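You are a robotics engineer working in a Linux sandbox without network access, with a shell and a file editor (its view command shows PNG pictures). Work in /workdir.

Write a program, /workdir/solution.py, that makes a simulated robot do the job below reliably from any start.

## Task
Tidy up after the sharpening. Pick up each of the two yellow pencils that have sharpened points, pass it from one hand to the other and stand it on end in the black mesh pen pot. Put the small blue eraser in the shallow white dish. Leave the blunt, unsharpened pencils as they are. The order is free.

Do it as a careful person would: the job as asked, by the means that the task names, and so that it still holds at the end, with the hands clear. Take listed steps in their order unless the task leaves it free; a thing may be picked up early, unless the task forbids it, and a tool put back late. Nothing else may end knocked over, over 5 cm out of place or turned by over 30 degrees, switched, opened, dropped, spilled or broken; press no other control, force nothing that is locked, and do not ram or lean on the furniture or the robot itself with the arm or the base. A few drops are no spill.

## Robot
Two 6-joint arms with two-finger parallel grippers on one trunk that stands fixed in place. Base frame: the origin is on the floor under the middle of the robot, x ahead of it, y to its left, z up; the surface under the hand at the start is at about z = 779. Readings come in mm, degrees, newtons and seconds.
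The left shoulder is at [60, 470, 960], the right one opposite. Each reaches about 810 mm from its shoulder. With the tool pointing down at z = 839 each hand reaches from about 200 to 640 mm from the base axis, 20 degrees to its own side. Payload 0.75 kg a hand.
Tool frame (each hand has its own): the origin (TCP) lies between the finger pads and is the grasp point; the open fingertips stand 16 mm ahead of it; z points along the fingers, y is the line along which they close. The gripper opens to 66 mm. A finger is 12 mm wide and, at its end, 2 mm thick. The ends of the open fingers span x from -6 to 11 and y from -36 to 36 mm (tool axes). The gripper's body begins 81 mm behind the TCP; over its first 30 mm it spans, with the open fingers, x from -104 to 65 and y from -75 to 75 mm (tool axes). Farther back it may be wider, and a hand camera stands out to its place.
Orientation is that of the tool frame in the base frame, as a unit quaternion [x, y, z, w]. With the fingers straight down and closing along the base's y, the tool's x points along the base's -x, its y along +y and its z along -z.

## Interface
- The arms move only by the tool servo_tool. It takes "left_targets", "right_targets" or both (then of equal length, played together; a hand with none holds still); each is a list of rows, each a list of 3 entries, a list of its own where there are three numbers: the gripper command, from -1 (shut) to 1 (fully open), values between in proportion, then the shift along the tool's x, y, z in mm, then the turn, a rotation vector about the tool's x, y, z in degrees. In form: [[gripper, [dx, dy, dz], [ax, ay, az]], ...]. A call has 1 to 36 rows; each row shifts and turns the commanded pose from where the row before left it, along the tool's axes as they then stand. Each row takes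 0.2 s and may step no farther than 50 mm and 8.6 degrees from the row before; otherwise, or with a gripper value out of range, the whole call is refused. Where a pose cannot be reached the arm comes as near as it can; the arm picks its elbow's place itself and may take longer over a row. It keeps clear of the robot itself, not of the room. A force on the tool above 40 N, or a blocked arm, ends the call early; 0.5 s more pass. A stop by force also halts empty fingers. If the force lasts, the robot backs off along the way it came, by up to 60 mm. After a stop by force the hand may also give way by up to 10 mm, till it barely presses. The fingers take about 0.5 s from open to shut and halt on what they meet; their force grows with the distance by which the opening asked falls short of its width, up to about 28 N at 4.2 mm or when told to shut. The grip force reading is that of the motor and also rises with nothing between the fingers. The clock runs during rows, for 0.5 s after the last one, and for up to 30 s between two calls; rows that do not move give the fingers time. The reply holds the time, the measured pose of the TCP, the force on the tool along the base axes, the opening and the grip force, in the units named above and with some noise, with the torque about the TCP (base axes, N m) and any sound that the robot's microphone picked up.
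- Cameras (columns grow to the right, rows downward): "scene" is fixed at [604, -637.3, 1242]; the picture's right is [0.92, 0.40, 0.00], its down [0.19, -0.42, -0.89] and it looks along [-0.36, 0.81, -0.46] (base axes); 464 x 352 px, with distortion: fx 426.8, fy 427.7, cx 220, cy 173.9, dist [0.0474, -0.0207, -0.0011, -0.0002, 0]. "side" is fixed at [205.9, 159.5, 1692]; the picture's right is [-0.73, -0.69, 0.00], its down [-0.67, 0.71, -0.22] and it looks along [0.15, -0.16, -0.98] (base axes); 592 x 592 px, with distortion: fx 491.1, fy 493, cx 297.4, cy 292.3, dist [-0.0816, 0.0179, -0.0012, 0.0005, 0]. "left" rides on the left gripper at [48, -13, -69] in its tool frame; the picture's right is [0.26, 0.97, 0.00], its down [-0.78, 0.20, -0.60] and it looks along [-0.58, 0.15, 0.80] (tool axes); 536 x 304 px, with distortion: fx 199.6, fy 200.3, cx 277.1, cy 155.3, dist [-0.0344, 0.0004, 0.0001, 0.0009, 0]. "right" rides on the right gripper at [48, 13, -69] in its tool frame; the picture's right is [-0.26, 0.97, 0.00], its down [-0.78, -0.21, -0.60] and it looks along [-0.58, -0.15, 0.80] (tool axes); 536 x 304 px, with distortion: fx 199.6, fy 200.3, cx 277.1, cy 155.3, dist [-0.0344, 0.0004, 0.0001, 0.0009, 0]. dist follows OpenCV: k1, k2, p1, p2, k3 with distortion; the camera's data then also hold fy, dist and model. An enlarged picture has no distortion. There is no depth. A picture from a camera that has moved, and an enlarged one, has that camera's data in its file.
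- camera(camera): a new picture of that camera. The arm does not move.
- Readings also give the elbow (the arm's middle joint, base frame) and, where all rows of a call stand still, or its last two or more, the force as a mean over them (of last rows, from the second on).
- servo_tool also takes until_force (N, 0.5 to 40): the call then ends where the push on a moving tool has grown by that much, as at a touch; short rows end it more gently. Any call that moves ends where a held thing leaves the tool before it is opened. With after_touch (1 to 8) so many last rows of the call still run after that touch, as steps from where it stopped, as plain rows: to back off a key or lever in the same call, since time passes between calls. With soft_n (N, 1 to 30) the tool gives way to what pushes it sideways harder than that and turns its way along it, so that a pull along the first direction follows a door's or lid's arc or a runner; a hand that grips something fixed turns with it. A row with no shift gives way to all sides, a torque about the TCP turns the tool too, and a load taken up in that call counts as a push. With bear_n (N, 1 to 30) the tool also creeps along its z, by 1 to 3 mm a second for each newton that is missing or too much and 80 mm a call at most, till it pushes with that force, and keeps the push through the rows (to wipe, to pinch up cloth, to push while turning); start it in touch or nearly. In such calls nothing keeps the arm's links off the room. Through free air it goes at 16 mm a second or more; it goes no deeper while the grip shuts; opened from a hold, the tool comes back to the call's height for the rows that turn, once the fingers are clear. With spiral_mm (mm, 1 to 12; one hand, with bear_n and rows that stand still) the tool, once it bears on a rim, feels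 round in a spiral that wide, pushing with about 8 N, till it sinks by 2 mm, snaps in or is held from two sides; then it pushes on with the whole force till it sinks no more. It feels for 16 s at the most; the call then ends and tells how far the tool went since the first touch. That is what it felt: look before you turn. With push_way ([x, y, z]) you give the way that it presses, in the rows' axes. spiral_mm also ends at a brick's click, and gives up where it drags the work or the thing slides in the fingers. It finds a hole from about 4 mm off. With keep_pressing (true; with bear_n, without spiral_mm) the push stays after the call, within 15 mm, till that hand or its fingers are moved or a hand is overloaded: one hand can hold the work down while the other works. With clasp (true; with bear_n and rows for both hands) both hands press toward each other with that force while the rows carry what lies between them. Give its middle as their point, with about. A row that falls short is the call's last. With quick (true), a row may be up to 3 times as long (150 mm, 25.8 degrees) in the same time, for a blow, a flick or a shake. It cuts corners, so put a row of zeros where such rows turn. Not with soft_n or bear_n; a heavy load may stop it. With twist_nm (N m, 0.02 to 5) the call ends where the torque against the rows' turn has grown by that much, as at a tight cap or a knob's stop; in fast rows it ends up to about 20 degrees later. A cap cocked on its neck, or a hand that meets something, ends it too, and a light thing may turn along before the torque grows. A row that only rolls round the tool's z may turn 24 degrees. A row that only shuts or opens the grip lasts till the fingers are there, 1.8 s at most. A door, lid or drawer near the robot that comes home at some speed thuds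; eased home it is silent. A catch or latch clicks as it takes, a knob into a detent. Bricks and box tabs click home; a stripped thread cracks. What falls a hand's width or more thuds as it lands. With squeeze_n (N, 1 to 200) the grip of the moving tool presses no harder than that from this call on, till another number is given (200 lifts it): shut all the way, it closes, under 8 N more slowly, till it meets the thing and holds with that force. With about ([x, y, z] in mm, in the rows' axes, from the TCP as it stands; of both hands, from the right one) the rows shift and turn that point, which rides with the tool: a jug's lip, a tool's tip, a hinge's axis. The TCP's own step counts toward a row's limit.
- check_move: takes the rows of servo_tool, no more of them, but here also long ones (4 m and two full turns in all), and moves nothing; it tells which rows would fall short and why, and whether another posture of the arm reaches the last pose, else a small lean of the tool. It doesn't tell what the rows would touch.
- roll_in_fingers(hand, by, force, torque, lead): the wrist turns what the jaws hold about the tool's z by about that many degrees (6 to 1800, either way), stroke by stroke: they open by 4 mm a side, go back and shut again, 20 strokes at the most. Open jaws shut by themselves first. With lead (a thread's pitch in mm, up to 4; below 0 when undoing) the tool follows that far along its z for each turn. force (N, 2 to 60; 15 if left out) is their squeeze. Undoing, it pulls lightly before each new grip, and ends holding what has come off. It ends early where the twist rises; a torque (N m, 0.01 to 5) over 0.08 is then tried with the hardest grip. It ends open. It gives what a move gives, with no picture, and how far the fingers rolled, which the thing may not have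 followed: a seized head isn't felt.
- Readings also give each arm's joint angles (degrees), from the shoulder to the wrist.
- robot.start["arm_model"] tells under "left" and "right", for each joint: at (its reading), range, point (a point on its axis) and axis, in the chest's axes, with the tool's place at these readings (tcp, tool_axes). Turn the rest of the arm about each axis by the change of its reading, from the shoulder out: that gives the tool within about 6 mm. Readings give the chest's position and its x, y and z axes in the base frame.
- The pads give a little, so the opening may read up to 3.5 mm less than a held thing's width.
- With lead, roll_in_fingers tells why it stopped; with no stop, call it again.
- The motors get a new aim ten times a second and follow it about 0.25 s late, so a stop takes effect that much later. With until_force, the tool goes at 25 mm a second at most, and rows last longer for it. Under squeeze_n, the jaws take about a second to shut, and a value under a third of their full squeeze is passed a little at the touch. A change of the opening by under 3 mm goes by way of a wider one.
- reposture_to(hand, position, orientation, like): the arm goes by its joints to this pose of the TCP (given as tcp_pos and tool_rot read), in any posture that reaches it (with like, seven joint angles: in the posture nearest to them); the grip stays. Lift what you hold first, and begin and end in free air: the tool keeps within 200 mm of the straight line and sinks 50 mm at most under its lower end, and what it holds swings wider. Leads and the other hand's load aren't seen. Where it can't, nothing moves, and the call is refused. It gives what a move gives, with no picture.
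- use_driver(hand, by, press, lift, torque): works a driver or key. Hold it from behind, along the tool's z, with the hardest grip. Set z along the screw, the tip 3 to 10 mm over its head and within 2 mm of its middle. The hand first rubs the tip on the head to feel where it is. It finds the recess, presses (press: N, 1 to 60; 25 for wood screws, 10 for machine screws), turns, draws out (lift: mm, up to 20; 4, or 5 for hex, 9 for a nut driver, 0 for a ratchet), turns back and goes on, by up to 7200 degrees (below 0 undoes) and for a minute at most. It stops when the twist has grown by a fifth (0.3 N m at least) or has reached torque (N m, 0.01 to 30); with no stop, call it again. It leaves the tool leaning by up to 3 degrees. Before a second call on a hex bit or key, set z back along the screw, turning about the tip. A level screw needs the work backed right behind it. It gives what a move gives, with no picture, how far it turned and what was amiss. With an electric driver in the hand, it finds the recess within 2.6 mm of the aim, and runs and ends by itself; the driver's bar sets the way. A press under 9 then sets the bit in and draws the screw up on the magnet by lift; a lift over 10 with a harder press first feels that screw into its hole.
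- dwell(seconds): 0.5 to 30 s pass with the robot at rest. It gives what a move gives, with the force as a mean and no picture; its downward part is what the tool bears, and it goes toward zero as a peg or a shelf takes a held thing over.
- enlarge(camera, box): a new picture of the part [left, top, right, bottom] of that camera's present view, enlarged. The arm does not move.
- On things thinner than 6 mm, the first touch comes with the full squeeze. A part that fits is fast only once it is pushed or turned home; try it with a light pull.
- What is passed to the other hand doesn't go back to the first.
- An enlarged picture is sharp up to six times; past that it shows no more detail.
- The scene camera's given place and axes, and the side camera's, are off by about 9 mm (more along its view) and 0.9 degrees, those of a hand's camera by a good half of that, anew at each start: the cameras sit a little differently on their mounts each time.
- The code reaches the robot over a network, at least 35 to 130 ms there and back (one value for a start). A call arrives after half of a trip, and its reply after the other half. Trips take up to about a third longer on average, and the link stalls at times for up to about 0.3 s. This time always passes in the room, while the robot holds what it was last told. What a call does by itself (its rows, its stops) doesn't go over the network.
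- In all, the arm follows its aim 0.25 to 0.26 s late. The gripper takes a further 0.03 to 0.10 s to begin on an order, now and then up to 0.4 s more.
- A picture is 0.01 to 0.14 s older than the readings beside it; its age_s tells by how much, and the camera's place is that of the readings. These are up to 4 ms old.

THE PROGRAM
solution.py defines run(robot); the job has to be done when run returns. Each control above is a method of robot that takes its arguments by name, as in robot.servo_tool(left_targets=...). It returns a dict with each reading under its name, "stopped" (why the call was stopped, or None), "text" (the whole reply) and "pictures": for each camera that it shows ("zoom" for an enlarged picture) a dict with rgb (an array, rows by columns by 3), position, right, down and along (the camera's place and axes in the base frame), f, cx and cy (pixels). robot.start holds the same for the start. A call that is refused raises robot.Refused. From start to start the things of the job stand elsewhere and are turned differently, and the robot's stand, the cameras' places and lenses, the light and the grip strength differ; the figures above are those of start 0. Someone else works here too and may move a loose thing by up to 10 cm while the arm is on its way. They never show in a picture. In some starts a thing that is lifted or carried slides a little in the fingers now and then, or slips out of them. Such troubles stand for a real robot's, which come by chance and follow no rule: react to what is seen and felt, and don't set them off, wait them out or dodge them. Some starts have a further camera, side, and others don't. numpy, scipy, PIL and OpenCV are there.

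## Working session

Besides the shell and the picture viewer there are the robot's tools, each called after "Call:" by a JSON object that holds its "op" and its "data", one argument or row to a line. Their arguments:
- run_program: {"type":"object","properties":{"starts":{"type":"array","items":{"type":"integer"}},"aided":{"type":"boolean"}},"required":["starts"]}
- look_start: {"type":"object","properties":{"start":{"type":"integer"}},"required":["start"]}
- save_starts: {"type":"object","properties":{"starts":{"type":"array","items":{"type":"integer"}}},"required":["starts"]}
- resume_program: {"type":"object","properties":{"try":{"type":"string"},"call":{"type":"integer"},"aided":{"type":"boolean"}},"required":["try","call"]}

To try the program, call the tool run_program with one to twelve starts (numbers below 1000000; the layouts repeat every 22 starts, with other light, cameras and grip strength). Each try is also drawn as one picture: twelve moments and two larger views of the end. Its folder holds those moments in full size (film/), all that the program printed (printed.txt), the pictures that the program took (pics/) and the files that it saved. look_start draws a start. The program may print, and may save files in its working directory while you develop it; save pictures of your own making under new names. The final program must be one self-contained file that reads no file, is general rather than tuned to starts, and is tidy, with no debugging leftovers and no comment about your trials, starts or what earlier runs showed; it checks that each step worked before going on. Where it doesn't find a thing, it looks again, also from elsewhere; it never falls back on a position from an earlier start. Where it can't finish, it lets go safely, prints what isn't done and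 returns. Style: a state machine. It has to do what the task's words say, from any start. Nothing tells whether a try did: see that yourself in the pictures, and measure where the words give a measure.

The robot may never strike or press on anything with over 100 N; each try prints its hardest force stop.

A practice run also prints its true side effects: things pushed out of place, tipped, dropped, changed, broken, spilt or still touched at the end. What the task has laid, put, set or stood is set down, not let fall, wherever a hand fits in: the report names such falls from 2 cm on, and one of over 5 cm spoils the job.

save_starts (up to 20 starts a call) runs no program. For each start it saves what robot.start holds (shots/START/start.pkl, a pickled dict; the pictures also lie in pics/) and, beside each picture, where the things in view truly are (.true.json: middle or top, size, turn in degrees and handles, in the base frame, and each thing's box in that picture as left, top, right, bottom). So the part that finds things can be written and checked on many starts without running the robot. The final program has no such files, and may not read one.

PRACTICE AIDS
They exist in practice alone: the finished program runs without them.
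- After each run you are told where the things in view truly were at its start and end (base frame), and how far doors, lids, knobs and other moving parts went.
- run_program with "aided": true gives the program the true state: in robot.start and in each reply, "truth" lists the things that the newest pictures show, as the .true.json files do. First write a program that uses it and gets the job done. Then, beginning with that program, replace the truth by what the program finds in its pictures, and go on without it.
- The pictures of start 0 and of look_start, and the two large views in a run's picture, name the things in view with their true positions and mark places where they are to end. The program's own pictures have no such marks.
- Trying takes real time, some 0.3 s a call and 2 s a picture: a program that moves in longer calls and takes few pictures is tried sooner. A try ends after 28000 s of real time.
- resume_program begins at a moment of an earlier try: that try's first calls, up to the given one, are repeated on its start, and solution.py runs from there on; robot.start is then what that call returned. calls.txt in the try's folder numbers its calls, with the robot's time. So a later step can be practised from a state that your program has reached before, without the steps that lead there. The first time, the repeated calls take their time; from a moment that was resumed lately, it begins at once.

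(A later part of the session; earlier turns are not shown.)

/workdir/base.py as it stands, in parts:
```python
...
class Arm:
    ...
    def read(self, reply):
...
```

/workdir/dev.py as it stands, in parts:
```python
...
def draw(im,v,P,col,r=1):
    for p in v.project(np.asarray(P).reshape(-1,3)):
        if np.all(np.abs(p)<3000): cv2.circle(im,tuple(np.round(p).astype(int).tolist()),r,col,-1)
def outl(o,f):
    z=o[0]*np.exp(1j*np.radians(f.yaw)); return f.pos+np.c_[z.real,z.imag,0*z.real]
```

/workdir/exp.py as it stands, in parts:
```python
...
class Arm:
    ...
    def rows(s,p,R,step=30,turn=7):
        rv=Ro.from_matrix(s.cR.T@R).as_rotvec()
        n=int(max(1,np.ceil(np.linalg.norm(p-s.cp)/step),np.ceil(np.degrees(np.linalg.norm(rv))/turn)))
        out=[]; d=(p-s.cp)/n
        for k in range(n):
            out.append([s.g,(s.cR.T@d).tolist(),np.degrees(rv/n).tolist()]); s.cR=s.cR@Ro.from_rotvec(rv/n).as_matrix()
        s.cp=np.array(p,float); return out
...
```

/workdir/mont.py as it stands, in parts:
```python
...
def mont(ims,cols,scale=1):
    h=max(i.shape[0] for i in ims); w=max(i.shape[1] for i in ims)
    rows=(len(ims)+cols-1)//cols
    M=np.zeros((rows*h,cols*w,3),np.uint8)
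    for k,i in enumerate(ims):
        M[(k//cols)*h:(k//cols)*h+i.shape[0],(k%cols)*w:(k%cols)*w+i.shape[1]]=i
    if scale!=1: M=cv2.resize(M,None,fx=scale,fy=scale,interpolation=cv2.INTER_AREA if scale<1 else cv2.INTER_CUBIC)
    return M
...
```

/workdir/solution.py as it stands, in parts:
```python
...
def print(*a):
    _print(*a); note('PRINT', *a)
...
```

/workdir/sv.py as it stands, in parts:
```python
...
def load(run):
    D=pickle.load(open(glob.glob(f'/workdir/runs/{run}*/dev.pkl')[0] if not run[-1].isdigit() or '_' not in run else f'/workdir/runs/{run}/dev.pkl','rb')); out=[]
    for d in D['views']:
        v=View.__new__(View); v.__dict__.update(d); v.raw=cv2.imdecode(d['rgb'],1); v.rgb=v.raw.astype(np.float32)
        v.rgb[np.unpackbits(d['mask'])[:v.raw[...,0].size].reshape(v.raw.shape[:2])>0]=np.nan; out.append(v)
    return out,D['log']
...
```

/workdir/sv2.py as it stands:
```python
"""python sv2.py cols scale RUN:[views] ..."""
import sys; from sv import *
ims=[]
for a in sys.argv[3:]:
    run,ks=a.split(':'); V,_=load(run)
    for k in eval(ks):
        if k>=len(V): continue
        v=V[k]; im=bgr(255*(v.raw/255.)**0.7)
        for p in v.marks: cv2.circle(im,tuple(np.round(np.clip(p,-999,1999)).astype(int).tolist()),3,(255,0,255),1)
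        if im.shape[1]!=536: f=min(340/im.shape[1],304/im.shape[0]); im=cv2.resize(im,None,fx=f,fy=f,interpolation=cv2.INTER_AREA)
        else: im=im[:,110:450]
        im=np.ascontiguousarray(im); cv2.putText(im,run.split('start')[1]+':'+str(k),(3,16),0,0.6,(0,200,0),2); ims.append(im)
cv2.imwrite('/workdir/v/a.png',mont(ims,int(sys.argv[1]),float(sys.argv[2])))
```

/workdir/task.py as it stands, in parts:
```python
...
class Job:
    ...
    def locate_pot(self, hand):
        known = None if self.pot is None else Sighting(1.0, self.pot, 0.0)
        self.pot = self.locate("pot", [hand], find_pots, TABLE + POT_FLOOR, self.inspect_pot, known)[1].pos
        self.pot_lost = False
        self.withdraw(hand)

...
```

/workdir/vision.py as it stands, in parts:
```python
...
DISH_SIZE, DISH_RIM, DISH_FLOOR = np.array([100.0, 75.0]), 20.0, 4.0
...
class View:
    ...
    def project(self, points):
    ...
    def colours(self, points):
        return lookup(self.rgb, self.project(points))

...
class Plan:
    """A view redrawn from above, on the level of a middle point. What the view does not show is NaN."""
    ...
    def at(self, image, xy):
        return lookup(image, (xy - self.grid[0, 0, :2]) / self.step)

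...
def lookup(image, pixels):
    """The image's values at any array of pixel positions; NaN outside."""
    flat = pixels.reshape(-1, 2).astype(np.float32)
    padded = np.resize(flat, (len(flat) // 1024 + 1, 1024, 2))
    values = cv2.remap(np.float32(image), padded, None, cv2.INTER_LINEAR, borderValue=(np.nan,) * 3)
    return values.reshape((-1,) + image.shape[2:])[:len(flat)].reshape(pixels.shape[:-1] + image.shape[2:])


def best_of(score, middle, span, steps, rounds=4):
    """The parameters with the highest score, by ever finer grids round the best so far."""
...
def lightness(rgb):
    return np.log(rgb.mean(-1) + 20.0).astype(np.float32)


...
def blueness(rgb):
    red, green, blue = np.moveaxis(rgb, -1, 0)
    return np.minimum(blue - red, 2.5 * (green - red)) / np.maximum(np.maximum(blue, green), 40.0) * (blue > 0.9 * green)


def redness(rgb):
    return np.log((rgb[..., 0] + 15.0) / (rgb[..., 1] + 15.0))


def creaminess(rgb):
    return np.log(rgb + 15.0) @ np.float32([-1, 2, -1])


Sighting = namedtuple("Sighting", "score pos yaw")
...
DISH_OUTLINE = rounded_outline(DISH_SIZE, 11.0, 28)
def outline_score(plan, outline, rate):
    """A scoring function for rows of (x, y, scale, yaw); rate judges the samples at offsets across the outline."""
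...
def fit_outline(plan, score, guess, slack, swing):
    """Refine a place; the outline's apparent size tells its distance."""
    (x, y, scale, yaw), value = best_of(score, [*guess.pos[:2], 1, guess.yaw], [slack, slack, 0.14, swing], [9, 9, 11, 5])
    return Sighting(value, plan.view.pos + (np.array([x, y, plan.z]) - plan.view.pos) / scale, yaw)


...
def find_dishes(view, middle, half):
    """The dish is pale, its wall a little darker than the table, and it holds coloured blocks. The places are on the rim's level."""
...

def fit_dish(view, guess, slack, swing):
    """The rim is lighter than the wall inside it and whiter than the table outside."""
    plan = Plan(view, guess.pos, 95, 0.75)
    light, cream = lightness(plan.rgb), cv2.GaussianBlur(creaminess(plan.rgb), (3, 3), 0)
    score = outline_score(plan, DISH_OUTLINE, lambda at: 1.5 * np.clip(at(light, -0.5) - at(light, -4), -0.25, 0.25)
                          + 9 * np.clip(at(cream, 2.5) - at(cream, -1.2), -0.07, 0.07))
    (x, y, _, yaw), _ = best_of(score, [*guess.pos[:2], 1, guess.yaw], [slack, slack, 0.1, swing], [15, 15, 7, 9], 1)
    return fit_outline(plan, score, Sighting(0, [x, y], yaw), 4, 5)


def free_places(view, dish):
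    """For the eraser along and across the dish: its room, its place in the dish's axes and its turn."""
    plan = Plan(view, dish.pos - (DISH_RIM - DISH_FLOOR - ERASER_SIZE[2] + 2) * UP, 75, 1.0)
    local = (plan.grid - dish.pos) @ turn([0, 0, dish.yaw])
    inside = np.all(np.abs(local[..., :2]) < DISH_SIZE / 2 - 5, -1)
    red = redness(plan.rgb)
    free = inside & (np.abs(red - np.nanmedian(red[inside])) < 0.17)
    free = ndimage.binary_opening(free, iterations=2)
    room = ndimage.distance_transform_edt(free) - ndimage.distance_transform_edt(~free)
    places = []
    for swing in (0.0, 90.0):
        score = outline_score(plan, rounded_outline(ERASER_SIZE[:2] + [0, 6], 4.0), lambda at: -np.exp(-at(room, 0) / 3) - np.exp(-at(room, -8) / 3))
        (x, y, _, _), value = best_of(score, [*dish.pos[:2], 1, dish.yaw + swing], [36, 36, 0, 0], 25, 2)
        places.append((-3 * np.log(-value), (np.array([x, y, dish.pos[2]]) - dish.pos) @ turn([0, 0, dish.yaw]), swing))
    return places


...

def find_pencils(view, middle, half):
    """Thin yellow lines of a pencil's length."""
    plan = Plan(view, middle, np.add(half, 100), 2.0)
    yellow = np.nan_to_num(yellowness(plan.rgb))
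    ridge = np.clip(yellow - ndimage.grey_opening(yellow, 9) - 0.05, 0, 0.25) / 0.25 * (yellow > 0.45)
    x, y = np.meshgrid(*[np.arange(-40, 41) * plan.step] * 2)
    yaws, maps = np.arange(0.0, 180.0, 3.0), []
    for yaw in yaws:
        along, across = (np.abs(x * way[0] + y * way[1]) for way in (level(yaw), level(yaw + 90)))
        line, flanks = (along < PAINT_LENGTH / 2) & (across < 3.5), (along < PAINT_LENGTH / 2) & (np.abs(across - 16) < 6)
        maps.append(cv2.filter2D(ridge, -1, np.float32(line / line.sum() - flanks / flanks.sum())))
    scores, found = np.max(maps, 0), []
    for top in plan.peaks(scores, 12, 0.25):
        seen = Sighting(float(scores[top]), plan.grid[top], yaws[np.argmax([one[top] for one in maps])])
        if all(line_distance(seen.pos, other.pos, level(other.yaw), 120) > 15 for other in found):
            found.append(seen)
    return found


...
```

```bash
cd /workdir && grep -n "PICK_ERASER" runs/011_start2/notes.txt | head -1; awk '/== PICK_ERASER/{f=1} f' runs/011_start2/notes.txt | cut -c1-210 | sed 's/Sighting//; s/score=//' | head -75
```

```text
81:[c162 v51 249s] == PICK_ERASER
[c162 v51 249s] == PICK_ERASER
[c164 v53 249s] leads [(0.82, [530.0, -215.0]), (0.77, [539.0, -215.0])]
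[c166 v54 256s] inspect blue eraser right [ 529.88 -215.38  789.5 ] (0.7278402149677277, pos=([ 528.78, -218.41,  789.5 ]), yaw=136.63663482666016) True
[c166 v54 256s] grip pose (2.38633967029441, ([ 528.78, -218.41,  789.5 ]), 316.63663482666016, 3)
[c180 v56 275s] touch [-3.4 -2.3 -1.9 -2.9 -2.6 -2.8 -0.4 -0.1] 14.1
[c182 v57 276s] straddle [ 529.77 -203.06  788.68] [ 0.09 -1.68  1.48]
[c183 v57 277s] grasp right 16.0 [ 1.42 -1.18 12.46] [-1.    0.03  0.05]
[c184 v57 279s] == LAY_DOWN
[c184 v57 279s] grip pose (4.0, ([452.77, -27.67, 791.89]), -51.72587283506894, 24)
[c184 v57 279s] grip pose (11.16236931039939, ([452.77, -27.67, 791.89]), 128.27412716493106, 17)
[c196 v57 301s] touch [-4.8 -1.8 -3.3 -0.9 -2.  -3.4 -1.1  0. ] 9.4
[c201 v57 312s] == CHOOSE
[c201 v57 312s] == PICK_ERASER
[c203 v58 316s] inspect blue eraser left [452.77 -27.67 791.89] (0.7174152135848999, pos=([462.26, -24.22, 791.89]), yaw=127.5685806274414) True
[c203 v58 316s] grip pose (6.05225327218612, ([462.26, -24.22, 791.89]), 307.5685806274414, 24)
[c217 v60 333s] touch [-3.4 -2.6 -5.1 -1.8 -1.6 -1.4  0.   0.1] 11.1
[c219 v61 335s] straddle [462.64 -21.44 791.83] [ 3.55 -4.17  0.38]
[c229 v61 348s] touch [-0.6 -2.  -4.2  0.1 -0.3] 10.6
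[c231 v62 349s] straddle [457.74 -23.55 790.82] [0.75 1.17 0.82]
[c232 v62 350s] grasp left 16.1 [ 2.22  2.71 12.06] [-0.91  0.01  0.42]
[c233 v62 352s] == PLACE_ERASER
[c235 v63 356s] inspect dish left [349.45 177.64 777.27] (0.3126726746559143, pos=([479.5 , 231.5 , 810.94]), yaw=(-4.0625)) False
[c237 v64 359s] inspect dish left [479.5  231.5  810.94] (0.45335477590560913, pos=([519.17, 143.9 , 749.29]), yaw=(24.0625)) True
[c239 v65 362s] inspect dish left [519.17 143.9  749.29] (0.4228396415710449, pos=([514.38, 134.31, 776.02]), yaw=(-32.5)) False
[c241 v66 366s] inspect dish left [514.38 134.31 776.02] (0.3358910083770752, pos=([490.31, 157.46, 770.82]), yaw=(-47.5)) False
[c243 v68 366s] leads [(1.27, [348.0, 160.0]), (0.92, [378.0, 148.0]), (0.79, [750.0, -38.0]), (0.61, [576.0, 262.0])]
[c245 v69 374s] inspect dish left [378. 148. 780.] (0.38290169835090637, pos=([352.76, 178.66, 769.  ]), yaw=(12.5)) False
[c247 v70 377s] inspect dish left [352.76 178.66 769.  ] None False
[c247 v70 377s] inspect dish left [750. -38. 780.] None False
[c250 v72 380s] leads [(1.35, [348.0, 160.0]), (0.89, [378.0, 148.0]), (0.8, [750.0, -38.0]), (0.61, [576.0, 262.0])]
[c254 v74 392s] inspect dish left [486. 270. 780.] (0.46079206466674805, pos=([477.04, 107.39, 780.  ]), yaw=(-45.9375)) True
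[c256 v75 395s] inspect dish left [477.04 107.39 780.  ] (0.3000883460044861, pos=([586.34, 320.44, 732.74]), yaw=(-6.875)) False
[c258 v76 398s] inspect dish left [586.34 320.44 732.74] None False
[c262 v78 405s] inspect dish left [512. 288. 780.] (0.37717342376708984, pos=([476.89, 136.55, 797.34]), yaw=(45.0)) False
[c264 v79 408s] inspect dish left [476.89 136.55 797.34] (0.3554594814777374, pos=([521.36, 329.77, 724.55]), yaw=(-2.5)) False
[c266 v80 412s] inspect dish left [521.36 329.77 724.55] (0.32984283566474915, pos=([501.1 , 309.79, 733.2 ]), yaw=(-2.8125)) False
[c268 v81 415s] inspect dish left [632. 288. 780.] None False
[c272 v83 422s] inspect dish left [466. 114. 780.] (0.30554434657096863, pos=([548.74, 314.88, 751.9 ]), yaw=(-1.25)) False
[c274 v84 425s] inspect dish left [548.74 314.88 751.9 ] None False
[c280 v87 436s] inspect dish left [524. 164. 780.] (0.4114089012145996, pos=([519.3 , 121.25, 783.89]), yaw=(-52.8125)) False
[c282 v88 440s] inspect dish left [519.3  121.25 783.89] (0.4641091823577881, pos=([521.92, 126.13, 791.61]), yaw=(-28.125)) True
[c282 v88 440s] grip pose ((15.830113153905035), ([545.07, 129.05, 780.11]), (-28.125), 9)
[c286 v89 446s] dish 0.29 [-5.17 -8.52 -9.25] -1.25
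[c289 v89 452s] EVENT stopped in row 8 (left hand): the force on the tool passed its limit at 40 N (the readings are from after the stop); the commanded pose is now the measured one None
[c289 v89 452s] PRINT PLACE_ERASER: the left arm was stopped: stopped in row 8 (left hand): the force on the tool passed its limit at 40 N (the readings are from after the stop); the commanded pose is now the m
[c289 v89 452s] == RECOVER
[c290 v89 453s] == CHOOSE
[c290 v89 453s] == PLACE_ERASER
[c293 v90 458s] inspect dish left [521.92 126.13 791.61] (0.30621299147605896, pos=([604.94, 314.29, 753.85]), yaw=(-0.3125)) False
[c295 v91 461s] inspect dish left [604.94 314.29 753.85] None False
[c297 v93 461s] leads [(1.38, [348.0, 160.0]), (0.92, [372.0, 148.0]), (0.8, [750.0, -38.0]), (0.56, [588.0, 262.0])]
[c299 v94 469s] inspect dish left [348. 160. 780.] (0.3241580128669739, pos=([401.79, 254.2 , 753.76]), yaw=(-64.375)) False
[c301 v95 472s] inspect dish left [401.79 254.2  753.76] (0.38221853971481323, pos=([348.88, 181.08, 769.91]), yaw=(10.9375)) False
[c303 v96 477s] inspect dish left [348.88 181.08 769.91] (0.64239901304245, pos=([350.49, 176.76, 771.88]), yaw=(10.625)) True
[c303 v96 477s] grip pose ((-18.77279623552827), ([366.72, 193.53, 760.38]), (10.625), 21)
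[c306 v97 484s] dish 0.35 [  6.91  11.98 -18.86] -0.31
[c311 v98 490s] dish 0.26 [ -5.49 -17.07  -4.52] 0.0
[c312 v98 492s] EVENT stopped in row 5 (left hand): the force on the tool passed its limit at 40 N (the readings are from after the stop); the commanded pose is now the measured one None
[c312 v98 492s] PRINT PLACE_ERASER: the left arm was stopped: stopped in row 5 (left hand): the force on the tool passed its limit at 40 N (the readings are from after the stop); the commanded pose is now the m
[c312 v98 492s] == RECOVER
[c314 v98 495s] == CHOOSE
[c314 v98 495s] == PLACE_ERASER
[c316 v99 499s] inspect dish left [350.49 176.76 771.88] (0.3770093023777008, pos=([340.66, 153.41, 778.03]), yaw=(97.8125)) False
[c318 v100 502s] inspect dish left [340.66 153.41 778.03] (0.3341097831726074, pos=([403.59, 257.52, 744.23]), yaw=(-69.375)) False
[c320 v101 506s] inspect dish left [403.59 257.52 744.23] (0.7681592702865601, pos=([346.42, 169.83, 771.02]), yaw=(6.875)) True
[c322 v102 509s] inspect dish left [346.42 169.83 771.02] (0.4142765998840332, pos=([337.16, 148.81, 736.06]), yaw=(97.1875)) False
[c324 v104 509s] leads [(0.86, [348.0, 154.0]), (0.8, [750.0, -38.0]), (0.62, [576.0, 262.0]), (0.61, [414.0, 160.0])]
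[c324 v104 509s] inspect dish left [750. -38. 780.] None False
[c326 v105 518s] inspect dish left [576. 262. 780.] None False
[c329 v107 523s] leads [(0.87, [348.0, 154.0]), (0.79, [750.0, -38.0]), (0.61, [576.0, 262.0]), (0.6, [414.0, 160.0])]
[c333 v109 531s] inspect dish left [336. 144. 780.] (0.33628028631210327, pos=([427.22, 319.6 , 726.65]), yaw=(0.0)) False
[c335 v110 535s] inspect dish left [427.22 319.6  726.65] None False
[c337 v111 538s] inspect dish left [480. 270. 780.] (0.46817928552627563, pos=([509.55, 113.08, 755.41]), yaw=(-79.375)) True
[c339 v112 541s] inspect dish left [509.55 113.08 755.41] (0.323740690946579, pos=([609.61, 324.44, 730.74]), yaw=(0.0)) False
[c341 v113 545s] inspect dish left [609.61 324.44 730.74] (0.31819868087768555, pos=([673.12, 312.51, 716.81]), yaw=(0.3125)) False
```

```bash
cd /workdir && for s in 13 17 4 6 3; do echo "-- $s"; awk '/== PLACE_ERASER/{f=1} f' runs/011_start$s/notes.txt | cut -c1-190 | sed 's/Sighting//; s/score=//' | grep -v == ; done
```

```text
-- 13
[c231 v61 354s] inspect dish left [346.92 155.94 769.36] (0.6920385360717773, pos=([344.35, 152.48, 771.68]), yaw=(56.5625)) True
[c231 v61 354s] grip pose ((-20.73334875512384), ([342.85, 176.48, 760.18]), (236.5625), 9)
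[c234 v62 361s] dish 0.55 [14.35  0.36  2.69] -1.25
[c236 v63 363s] dish 0.5 [ 7.66 -3.14  0.  ] 1.25
[c241 v64 369s] dish 0.42 [ 4.84 -3.89  0.58] 1.88
[c243 v65 370s] dish 0.4 [ 0.93 -3.47  1.97] -0.62
[c251 v65 380s] touch [-3.3 -2.  -2.7 -1.6 -2.1  0.  -0.2] 28.2
[c256 v66 390s] inspect dish left [344.35 152.48 771.68] (0.8479204177856445, pos=([349.78, 151.26, 770.34]), yaw=(56.875)) True
[c257 v67 390s] eraser in dish [(([ 8.16, 11.8 , -9.  ]), 0.6955663114786148)]
-- 17
[c216 v60 344s] inspect dish left [440.58 148.67 778.13] (0.6246923804283142, pos=([439.4 , 148.28, 780.  ]), yaw=(159.375)) True
[c216 v60 344s] grip pose ((-22.617602369195986), ([462.14, 153.29, 768.5 ]), (339.375), 15)
[c220 v61 350s] dish 0.4 [23.94  6.3  -3.66] 4.06
[c222 v62 352s] dish 0.41 [-12.69   6.84   2.56] -0.31
[c224 v63 354s] dish 0.41 [19.4  -3.59  0.25] 0.94
[c226 v64 356s] dish 0.34 [-13.85   3.71   0.74] -0.62
[c233 v64 365s] touch [-2.4 -3.7 -2.2 -4.2 -0.3 -0.2] 9.5
[c238 v65 372s] inspect dish left [439.4  148.28 780.  ] (0.8926166892051697, pos=([447.99, 146.72, 776.23]), yaw=(162.5)) True
[c239 v66 372s] eraser in dish [(([-30.51, -10.66,  -9.  ]), 0.8111400902271271)]
-- 4
[c312 v66 451s] inspect dish left [447.02  13.72 781.7 ] (0.5368475914001465, pos=([449.16,  12.5 , 781.85]), yaw=(164.375)) True
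[c312 v66 451s] grip pose ((-19.924877542522008), ([426.51,   3.87, 770.35]), (344.375), 9)
[c315 v67 455s] dish 0.62 [-4.96  2.15 -4.79] 0.62
[c318 v68 458s] dish 0.52 [-0.34  1.62  2.89] 1.88
[c320 v69 460s] dish 0.49 [-0.75  0.38  0.  ] 0.0
[c325 v69 466s] touch [-3.3 -1.4 -0.1 -0.2] 11.3
[c330 v70 473s] inspect dish left [449.16  12.5  781.85] (0.8510780930519104, pos=([448.38,  12.28, 782.52]), yaw=(165.9375)) True
[c331 v71 473s] eraser in dish [(([18.51, 15.87, -9.  ]), 0.758570060133934)]
-- 6
[c236 v62 354s] inspect dish left [324.51  69.07 782.77] (0.7372932434082031, pos=([325.21,  67.41, 777.98]), yaw=(86.25)) True
[c236 v62 354s] grip pose ((-15.398480267918004), ([337.21,  46.41, 766.48]), (266.25), 27)
[c238 v63 358s] dish 0.29 [-6.09 12.56  3.25] -0.62
[c240 v64 360s] dish 0.3 [-3.01  6.03  2.26] 5.0
[c242 v65 362s] dish 0.32 [ 0.63 -5.72 -0.21] -4.69
[c244 v66 363s] dish 0.28 [ 0.62 11.18  0.  ] 0.62
[c250 v66 370s] touch [-3.9 -2.5 -1.7 -0.4 -0.4] 12.5
[c255 v67 379s] inspect dish left [325.21  67.41 777.98] (0.9557493925094604, pos=([325.6 ,  66.93, 781.82]), yaw=(86.875)) True
[c256 v68 379s] eraser in dish [(([-25.97, -11.65,  -9.  ]), 0.7575608044862747)]
-- 3
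[c204 v54 304s] inspect dish left [345.03 123.3  772.03] (0.7811747193336487, pos=([344.58, 123.96, 772.5 ]), yaw=(94.375)) True
[c204 v54 304s] grip pose ((-18.782500481732182), ([359.37, 104.3 , 761.  ]), (274.375), 9)
[c207 v55 308s] dish 0.49 [-6.77 -6.49  1.72] -0.94
[c210 v56 312s] dish 0.49 [ 0.04 -1.33  1.93] 1.88
[c212 v57 313s] dish 0.43 [0.23 0.03 0.32] -1.25
[c217 v57 319s] touch [-2.3 -2.2  0.  -0.4] 11.2
[c222 v58 326s] inspect dish left [344.58 123.96 772.5 ] (0.8941588997840881, pos=([345.52, 121.34, 773.04]), yaw=(94.375)) True
[c223 v59 326s] eraser in dish [(([-19.02, -11.55,  -9.  ]), 0.8691772818565369)]
```

```bash
cd /workdir && head -8 runs/011_start2/notes.txt | cut -c1-200; python sv2.py 5 1.0 "011_start2:[2,63,69,96,97,98]" "011_start17:[61,62,63,64]" "011_start13:[62,63,64,65,66]"
```

```text
[c0 v-1 0s] == SURVEY
[c2 v1 0s] leads [(1.36, [348.0, 160.0]), (0.95, [378.0, 148.0]), (0.8, [750.0, -38.0]), (0.61, [576.0, 262.0])]
[c4 v1 9s] calib left [-3.25  1.79 16.5 ] 39.99
[c4 v2 9s] inspect dish left [348. 160. 780.] Sighting(score=0.7859277725219727, pos=([342.22, 185.79, 785.47]), yaw=(10.625)) True
[c6 v2 12s] calib left [-3.25  1.79 16.5 ] 93.51
[c8 v4 14s] inspect dish left [342.22 185.79 785.47] Sighting(score=0.8752989172935486, pos=([349.45, 177.64, 777.27]), yaw=(9.6875)) True
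[c10 v6 14s] leads [(0.96, [501.0, 127.0]), (0.46, [501.0, 145.0]), (0.34, [369.0, 289.0]), (0.18, [213.0, -59.0])]
[c12 v7 18s] inspect pot left [501. 127. 764.] Sighting(score=np.float32(0.9965845), pos=([506., 138., 764.]), yaw=0.0) True
```

View /workdir/v/a.png

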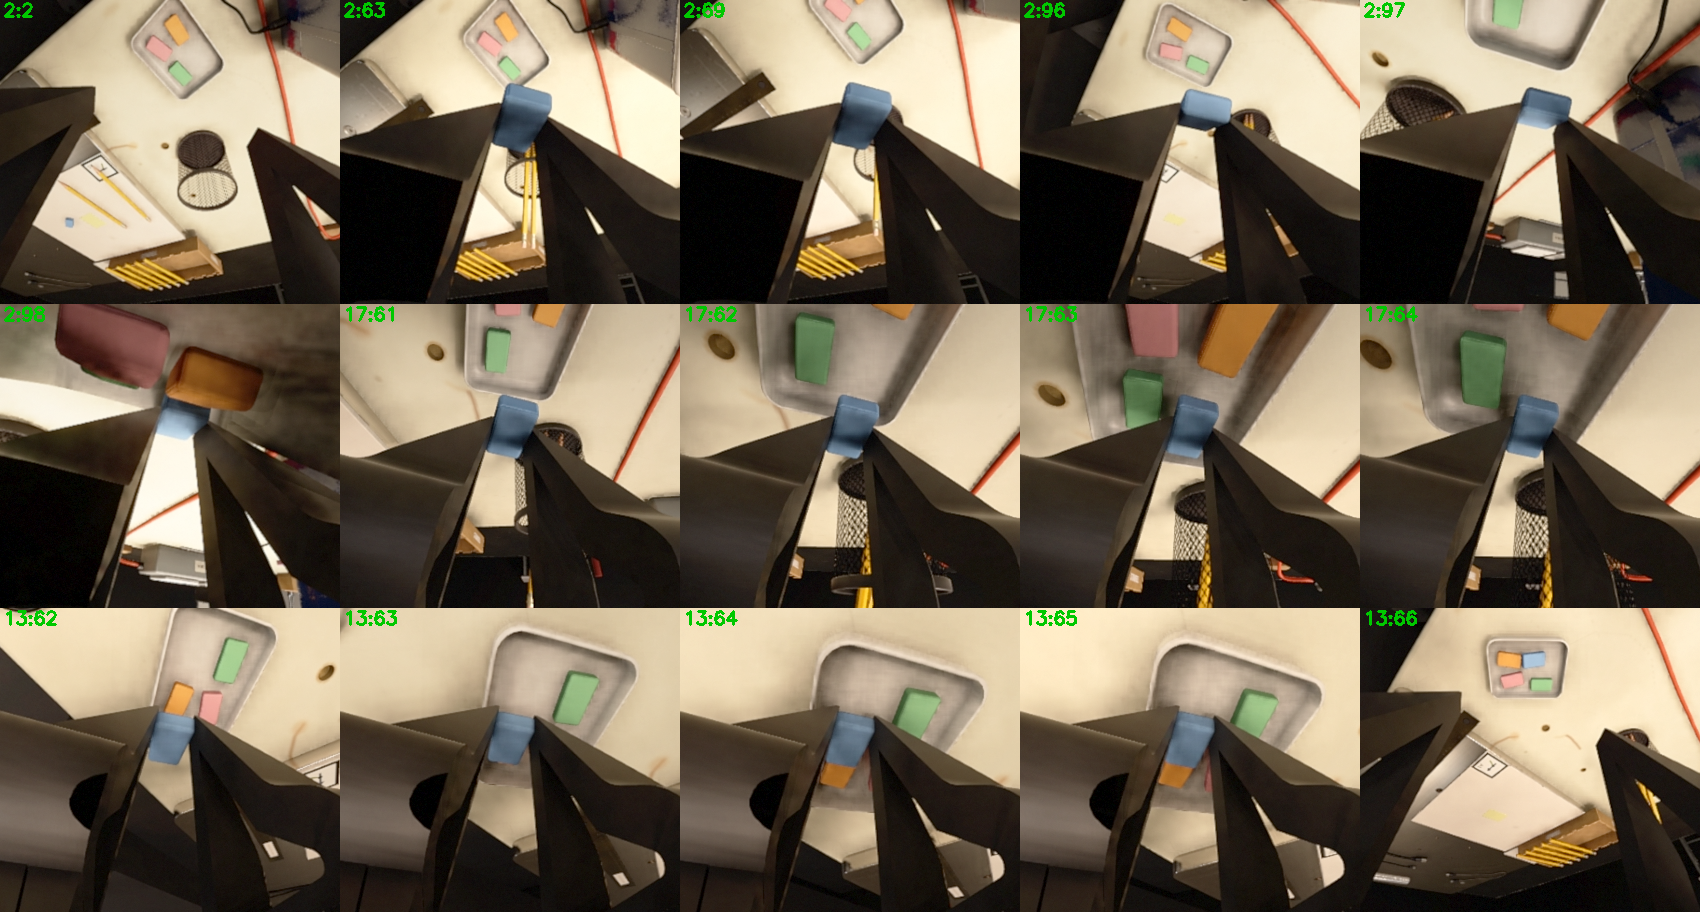

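```bash
cd /workdir && cat > t16.py <<'E'
import sys,re,warnings; warnings.simplefilter('ignore')
from sv import *; from vision import *
np.set_printoptions(precision=1,suppress=True,linewidth=200)
for run in sys.argv[1:]:
    V,_=load(run)
    for l in open(f'runs/{run}/notes.txt'):
        m=re.match(r'\[c\d+ v(\d+).*inspect dish left \[([^\]]*)\]',l)
        if m:
            k=int(m[1]); aim=np.array(m[2].split(),float); aim[2]=780
            F=find_dishes(V[k],aim,(110,110))[:3]
            print(run,k,aim,' | '.join(f'{f.score:.2f} {f.pos[:2].round()} fit {fit_dish(V[k],f,15,20).score:.2f}' for f in F))
            if k>70: break
E
python t16.py 011_start2 011_start3 011_start4 011_start6 011_start13 011_start17; grep "grasp\|straddle" runs/011_start13/notes.txt | tail -4;  grep -B6 -A6 "not where" runs/011_start17/notes.txt runs/011_start4/notes.txt | cut -c18-220
```

```text
011_start2 2 [348. 160. 780.] 1.17 [336. 184.] fit 0.79 | 0.36 [438. 286.] fit 0.26 | 0.35 [384. 280.] fit 0.35
011_start2 4 [342.2 185.8 780. ] 1.26 [342. 180.] fit 0.88
011_start2 63 [349.4 177.6 780. ] 0.68 [337. 154.] fit 0.28 | 0.33 [487. 238.] fit 0.31
011_start2 64 [479.5 231.5 780. ] 0.47 [522. 160.] fit 0.45 | 0.42 [486. 100.] fit 0.43
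011_start2 65 [519.2 143.9 780. ] 0.61 [507. 120.] fit 0.42 | 0.42 [549. 276.] fit 0.21 | 0.36 [477. 288.] fit 0.29
011_start2 66 [514.4 134.3 780. ] 0.50 [502. 158.] fit 0.34 | 0.34 [628. 290.] fit 0.30
011_start2 69 [378. 148. 780.] 0.62 [342. 178.] fit 0.38 | 0.38 [402. 286.] fit 0.27 | 0.34 [492. 286.] fit 0.34
011_start2 70 [352.8 178.7 780. ] 0.69 [305. 161.] fit 0.26
011_start2 70 [750. -38. 780.] 
011_start2 74 [486. 270. 780.] 0.42 [486. 120.] fit 0.46
011_start3 2 [342. 106. 780.] 1.29 [342. 118.] fit 0.89 | 0.41 [444. 250.] fit 0.23 | 0.32 [504. 232.] fit 0.49
011_start3 54 [345.  123.3 780. ] 1.28 [339. 117.] fit 0.78 | 0.47 [405. 261.] fit 0.31
011_start3 58 [344.6 124.  780. ] 1.52 [339. 118.] fit 0.89 | 0.39 [393. 262.] fit 0.33 | 0.36 [453. 250.] fit 0.25
011_start4 2 [438.   4. 780.] 1.22 [444.   4.] fit 0.89
011_start4 66 [447.   13.7 780. ] 0.72 [453.   2.] fit 0.54 | 0.40 [573.  50.] fit 0.48
011_start4 70 [449.2  12.5 780. ] 1.33 [449.   6.] fit 0.85
011_start6 2 [324.  88. 780.] 1.39 [318.  76.] fit 0.91 | 0.36 [420. 232.] fit 0.31 | 0.31 [228. -26.] fit 0.29
011_start6 4 [319.4  78.7 780. ] 1.35 [319.  61.] fit 0.92 | 0.44 [397. 223.] fit 0.30
011_start6 62 [324.5  69.1 780. ] 1.06 [325.  63.] fit 0.74 | 0.37 [421. 219.] fit 0.33
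011_start6 67 [325.2  67.4 780. ] 1.60 [325.  61.] fit 0.96 | 0.41 [235. -41.] fit 0.26 | 0.33 [373. 223.] fit 0.28
011_start13 2 [366. 118. 780.] 0.98 [336. 148.] fit 0.57 | 0.31 [408.  10.] fit 0.30
011_start13 3 [341.5 151.5 780. ] 1.30 [342. 157.] fit 0.87 | 0.36 [444.  25.] fit 0.23
011_start13 61 [346.9 155.9 780. ] 0.98 [335. 150.] fit 0.69
011_start13 66 [344.4 152.5 780. ] 1.55 [344. 152.] fit 0.85
011_start17 2 [456. 166. 780.] 1.21 [444. 142.] fit 0.94 | 0.32 [426. 280.] fit 0.20
011_start17 60 [440.6 148.7 780. ] 0.87 [429. 137.] fit 0.62 | 0.37 [507. 263.] fit 0.24
011_start17 65 [439.4 148.3 780. ] 1.75 [445. 142.] fit 0.89 | 0.31 [451. 292.] fit 0.31
[c186 v56 286s] straddle [ 571.13 -182.37  792.  ] [ 1.14 -3.16  0.14]
[c187 v56 288s] grasp right 15.9 [ 2.67 -3.19 11.99] [-0.99  0.    0.17]
[c227 v60 348s] straddle [451.66  -7.79 791.24] [-3.12  3.61  2.69]
[c228 v60 349s] grasp left 16.0 [-2.37  3.44 13.47] [-0.95  0.05  0.3 ]
notes.txt-[c147 v44 238s] standing 0.12 [23.62 10.5   0.  ] [ 46.88 -25.68 185.07]
notes.txt-[c147 v44 238s] == CHOOSE
notes.txt-[c147 v44 238s] == PICK_ERASER
notes.txt-[c149 v46 238s] leads [(1.04, [549.0, -188.0]), (0.69, [522.0, -178.0])]
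notes.txt-[c151 v47 245s] inspect blue eraser right [ 548.85 -187.7   789.5 ] Sighting(score=0.9493350237607956, pos=([ 543.44, -197.3 ,  789.5 ]), yaw=158.96253204345703) True
notes.txt-[c151 v47 245s] grip pose (1.6830717278145206, ([ 543.44, -197.3 ,  789.5 ]), 338.96253204345703, 3)
notes.txt:[c153 v48 249s] PRINT PICK_ERASER: the eraser is not where it was
notes.txt-[c153 v48 249s] == RECOVER
notes.txt-[c156 v48 256s] == CHOOSE
notes.txt-[c156 v48 256s] == PICK_ERASER
notes.txt-[c158 v49 259s] inspect blue eraser right [ 543.44 -197.3   789.5 ] None None
notes.txt-[c160 v51 259s] leads [(1.03, [451.0, -185.0]), (0.75, [419.0, -174.0])]
notes.txt-[c162 v52 262s] inspect blue eraser right [ 451.02 -184.54  789.5 ] Sighting(score=0.9686465561389923, pos=([ 445.88, -193.86,  789.5 ]), yaw=159.4439697265625) True

otes.txt-[c202 v52 287s] grip pose (2.7168862074327063, ([458.93, -76.66, 790.72]), 126.12405624645957, 3)
otes.txt-[c214 v52 306s] touch [-2.2 -2.9 -3.7 -2.  -1.8 -1.6 -0.2 -0.3] 13.3
otes.txt-[c219 v52 316s] == CHOOSE
otes.txt-[c219 v52 316s] == PICK_ERASER
otes.txt-[c221 v53 320s] inspect blue eraser left [458.93 -76.66 790.72] Sighting(score=0.7624919712543488, pos=([468.14, -90.05, 790.72]), yaw=126.86980438232422) True
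otes.txt-[c221 v53 320s] grip pose (11.52613184645365, ([468.14, -90.05, 790.72]), 306.8698043823242, 36)
otes.txt:[c223 v54 322s] PRINT PICK_ERASER: the eraser is not where it was
otes.txt-[c223 v54 322s] == RECOVER
otes.txt-[c226 v54 330s] == CHOOSE
otes.txt-[c226 v54 330s] == PICK_ERASER
otes.txt-[c228 v55 334s] inspect blue eraser left [468.14 -90.05 790.72] Sighting(score=0.7837581634521484, pos=([ 503.52, -187.77,  790.72]), yaw=134.9999656677246) True
otes.txt-[c231 v56 341s] inspect blue eraser right [ 503.52 -187.77  790.72] Sighting(score=0.9278608858585358, pos=([ 501.39, -177.48,  790.72]), yaw=135.0) True
otes.txt-[c231 v56 341s] grip pose (2.618592780851763, ([ 501.39, -177.48,  790.72]), 315.0, 3)
```

```bash
cd /workdir && python - <<'E'
s=open('vision.py').read()
def rep(a,b,n=1):
    global s
    assert s.count(a)==n,(a,s.count(a))
    s=s.replace(a,b)
old=s[s.index('def fit_dish'):s.index('def free_places')]
new='''def rim_rating(light, cream):
    """The dish's rim is lighter than the wall inside it and whiter than the table outside."""
    return lambda at: 1.5 * np.clip(at(light, -0.5) - at(light, -4), -0.25, 0.25) + 9 * np.clip(at(cream, 2.5) - at(cream, -1.2), -0.07, 0.07)


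def fit_dish(view, guess):
    plan = Plan(view, guess.pos, 95, 0.75)
    score = outline_score(plan, DISH_OUTLINE, rim_rating(lightness(plan.rgb), cv2.GaussianBlur(creaminess(plan.rgb), (3, 3), 0)))
    (x, y, _, yaw), _ = best_of(score, [*guess.pos[:2], 1, guess.yaw], [15, 15, 0.1, 20], [15, 15, 7, 9], 1)
    return fit_outline(plan, score, Sighting(0, [x, y], yaw), 4, 5)


def tints(view):
    """Above 0 where the picture is redder than its pale ground, below 0 where it is greener."""
    red = redness(view.rgb)
    odd = red - np.median(red[view.rgb.min(-1) > 0.5 * np.nanpercentile(view.rgb, 95)])
    return np.sign(odd) * np.clip(np.abs(odd) / 0.1 - 0.9, 0, 1) * (view.rgb.max(-1) > 50)


def refind_dish(view, guess, slack, model_view, model):
    """The dish in a view that shows a part of it, by its rim and by the blocks that an earlier, clear view showed in it."""
    def sampler(seen_in, rows):
        def sample(image, local, depth):
            spots = rows[:, 0:1] + 1j * rows[:, 1:2] + np.exp(1j * np.radians(rows[:, 3:4])) * local
            return lookup(image, seen_in.project(np.stack(np.broadcast_arrays(spots.real, spots.imag, rows[:, 2:3] - depth), -1)))
        return sample

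    floor, depth = (np.arange(-42, 43, 3.5)[:, None] + 1j * np.arange(-29.75, 30, 3.5)).ravel(), DISH_RIM - DISH_FLOOR - 7
    wanted = np.nan_to_num(sampler(model_view, np.r_[model.pos, model.yaw][None])(tints(model_view), floor, depth))
    rate, tint = rim_rating(lightness(view.rgb), cv2.GaussianBlur(creaminess(view.rgb), (3, 3), 0)), tints(view)
    points, normals = DISH_OUTLINE

    def score(rows):
        sample = sampler(view, rows)
        rim, shown = rate(lambda image, offset: sample(image, points + offset * normals, 0)), sample(tint, floor, depth)
        blocks = np.nansum(shown * wanted - 0.5 * (shown - wanted) ** 2, -1) / max(np.sum(wanted ** 2), 30)
        return np.nan_to_num(rim).mean(-1) + blocks - 0.03 * ((rows[:, 2] - guess.pos[2]) / 4) ** 2

    rough, _ = best_of(score, [*guess.pos, guess.yaw], [slack, slack, 0, 7], [int(slack) + 1, int(slack) + 1, 3, 5], 1)
    row, value = best_of(score, rough, [4, 4, 6, 4], [9, 9, 7, 5], 3)
    return Sighting(value, row[:3], row[3])


'''
rep(old,new)
rep('''def find_pencils(view''','''def eraser_ends(view, middle, way, across):
    """How far from a point, along a direction, the blue of an eraser in the fingers begins and ends."""
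    s = np.arange(-40.0, 40.0, 0.5)
    blue = np.nan_to_num(blueness(view.colours(middle + s[:, None, None] * way + np.arange(-4.0, 5.0)[:, None] * across))).mean(-1)
    return s[blue > 0.4 * blue.max()][[0, -1]] if blue.max() > 0.1 else None


def find_pencils(view''')
open('vision.py','w').write(s)
E
cat > t17.py <<'E'
import sys,re,warnings,time; warnings.simplefilter('ignore')
from sv import *; from vision import *; import vision
np.set_printoptions(precision=1,suppress=True,linewidth=200)
ims=[]
for run in sys.argv[1:]:
    V,log=load(run); model=None; cur=None
    for l in open(f'runs/{run}/notes.txt'):
        l=l.replace('np.float32','')
        m=re.match(r'\[c\d+ v(\d+).*inspect dish left .*pos=\(\[([^\]]*)\]\), yaw=\(?([-\d.]*)\)?\) True',l)
        if m:
            seen=Sighting(0,np.array(m[2].split(','),float),float(m[3]))
            if int(m[1])<10: model=(V[int(m[1])],seen)
            cur=seen._replace(pos=np.r_[model[1].pos[:2],783],yaw=model[1].yaw)
        m=re.match(r'\[c(\d+) v(\d+) \d+s\] dish ',l)
        if m:
            v=V[int(m[2])]; v.rgb=v.rgb.copy()
            t=time.time(); new=refind_dish(v,cur,30,*model); 
            print(run,m[2],round(new.score,2),new.pos-cur.pos,new.pos,round(new.yaw-cur.yaw,1),'old',l[m.end():].strip(),f'{time.time()-t:.1f}s')
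            im=bgr(255*(v.raw/255.)**0.7); im[np.isnan(v.rgb[...,0])]//=2; draw(im,v,outl(DISH_OUTLINE,new),(255,0,255),2); ims.append(im[:200,110:450]); cur=new._replace(pos=np.r_[new.pos[:2],783])
cv2.imwrite('v/a.png',mont(ims,5))
E
python t17.py 011_start3 011_start4 011_start6 011_start13 011_start17 011_start2 010_start6
```

```text
011_start3 55 1.17 [-6.8 -4.5 -6.5] [338.3 118.8 776.5] -1.5 old 0.49 [-6.77 -6.49  1.72] -0.94 2.4s
011_start3 56 1.22 [ 0.  -3.2 -6.5] [338.3 115.5 776.5] 1.5 old 0.49 [ 0.04 -1.33  1.93] 1.88 2.2s
011_start3 57 1.15 [ 0.   0.  -5.5] [338.3 115.5 777.5] 0.0 old 0.43 [0.23 0.03 0.32] -1.25 0.8s
011_start4 67 0.87 [-1.8  1.2 -4. ] [445.3  15.  779. ] 1.5 old 0.62 [-4.96  2.15 -4.79] 0.62 1.9s
011_start4 68 0.76 [-1.5  1.  -2.5] [443.8  16.  780.5] 0.0 old 0.52 [-0.34  1.62  2.89] 1.88 2.0s
011_start4 69 0.8 [-0.5  0.5 -2.5] [443.3  16.5 780.5] 0.0 old 0.49 [-0.75  0.38  0.  ] 0.0 1.6s
011_start6 63 0.31 [-7.  11.5 -0.5] [317.5  80.6 782.5] 2.0 old 0.29 [-6.09 12.56  3.25] -0.62 0.9s
011_start6 64 0.61 [-0.8  0.8 -2. ] [316.8  81.3 781. ] -1.5 old 0.3 [-3.01  6.03  2.26] 5.0 1.4s
011_start6 65 0.84 [ 0.   0.5 -0.5] [316.8  81.8 782.5] 0.0 old 0.32 [ 0.63 -5.72 -0.21] -4.69 0.9s
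011_start6 66 0.74 [ 0.   2.2 -1. ] [316.8  84.1 782. ] -0.5 old 0.28 [ 0.62 11.18  0.  ] 0.62 1.5s
011_start13 62 0.9 [12. -3. -8.] [358.9 152.9 775. ] -1.5 old 0.55 [14.35  0.36  2.69] -1.25 1.4s
011_start13 63 0.73 [ 6.  -3.2 -4.5] [364.9 149.7 778.5] 2.5 old 0.5 [ 7.66 -3.14  0.  ] 1.25 0.7s
011_start13 64 0.72 [ 3.2 -2.   0.5] [368.2 147.7 783.5] 6.0 old 0.42 [ 4.84 -3.89  0.58] 1.88 1.7s
011_start13 65 0.73 [ 1.8 -3.5  1.5] [369.9 144.2 784.5] -1.0 old 0.4 [ 0.93 -3.47  1.97] -0.62 0.7s
011_start17 61 0.83 [ 7.  10.5 -5.5] [447.6 159.2 777.5] 2.5 old 0.4 [23.94  6.3  -3.66] 4.06 1.6s
011_start17 62 0.72 [ 3.2  2.5 -3.5] [450.8 161.7 779.5] 0.0 old 0.41 [-12.69   6.84   2.56] -0.31 1.3s
011_start17 63 0.97 [ 1.5  2.  -3.5] [452.3 163.7 779.5] -2.0 old 0.41 [19.4  -3.59  0.25] 0.94 0.9s
011_start17 64 0.74 [ 4.5 -2.  -3. ] [456.8 161.7 780. ] 1.0 old 0.34 [-13.85   3.71   0.74] -0.62 2.0s
011_start2 89 0.0 [-35.5 -35.5   0. ] [313.9 142.1 783. ] -14.0 old 0.29 [-5.17 -8.52 -9.25] -1.25 9.6s
011_start2 97 0.47 [-8.2 -1.  -3. ] [341.2 176.6 780. ] 4.0 old 0.35 [  6.91  11.98 -18.86] -0.31 1.1s
011_start2 98 0.45 [35.5 28.5  3. ] [376.7 205.1 786. ] 9.5 old 0.26 [ -5.49 -17.07  -4.52] 0.0 0.9s
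010_start6 53 0.58 [-7.5  4.2 -3. ] [317.1  73.5 780. ] -3.5 old 0.37 [-6.52  4.3  -1.09] -3.12 0.9s
010_start6 54 0.62 [-2.5  4.2 -1. ] [314.6  77.7 782. ] 3.0 old 0.32 [-2.6   6.42  3.74] 3.12 0.8s
010_start6 55 0.65 [-0.5  1.  -1. ] [314.1  78.7 782. ] -0.5 old 0.27 [-0.8   2.9  -0.52] -0.62 0.7s
```

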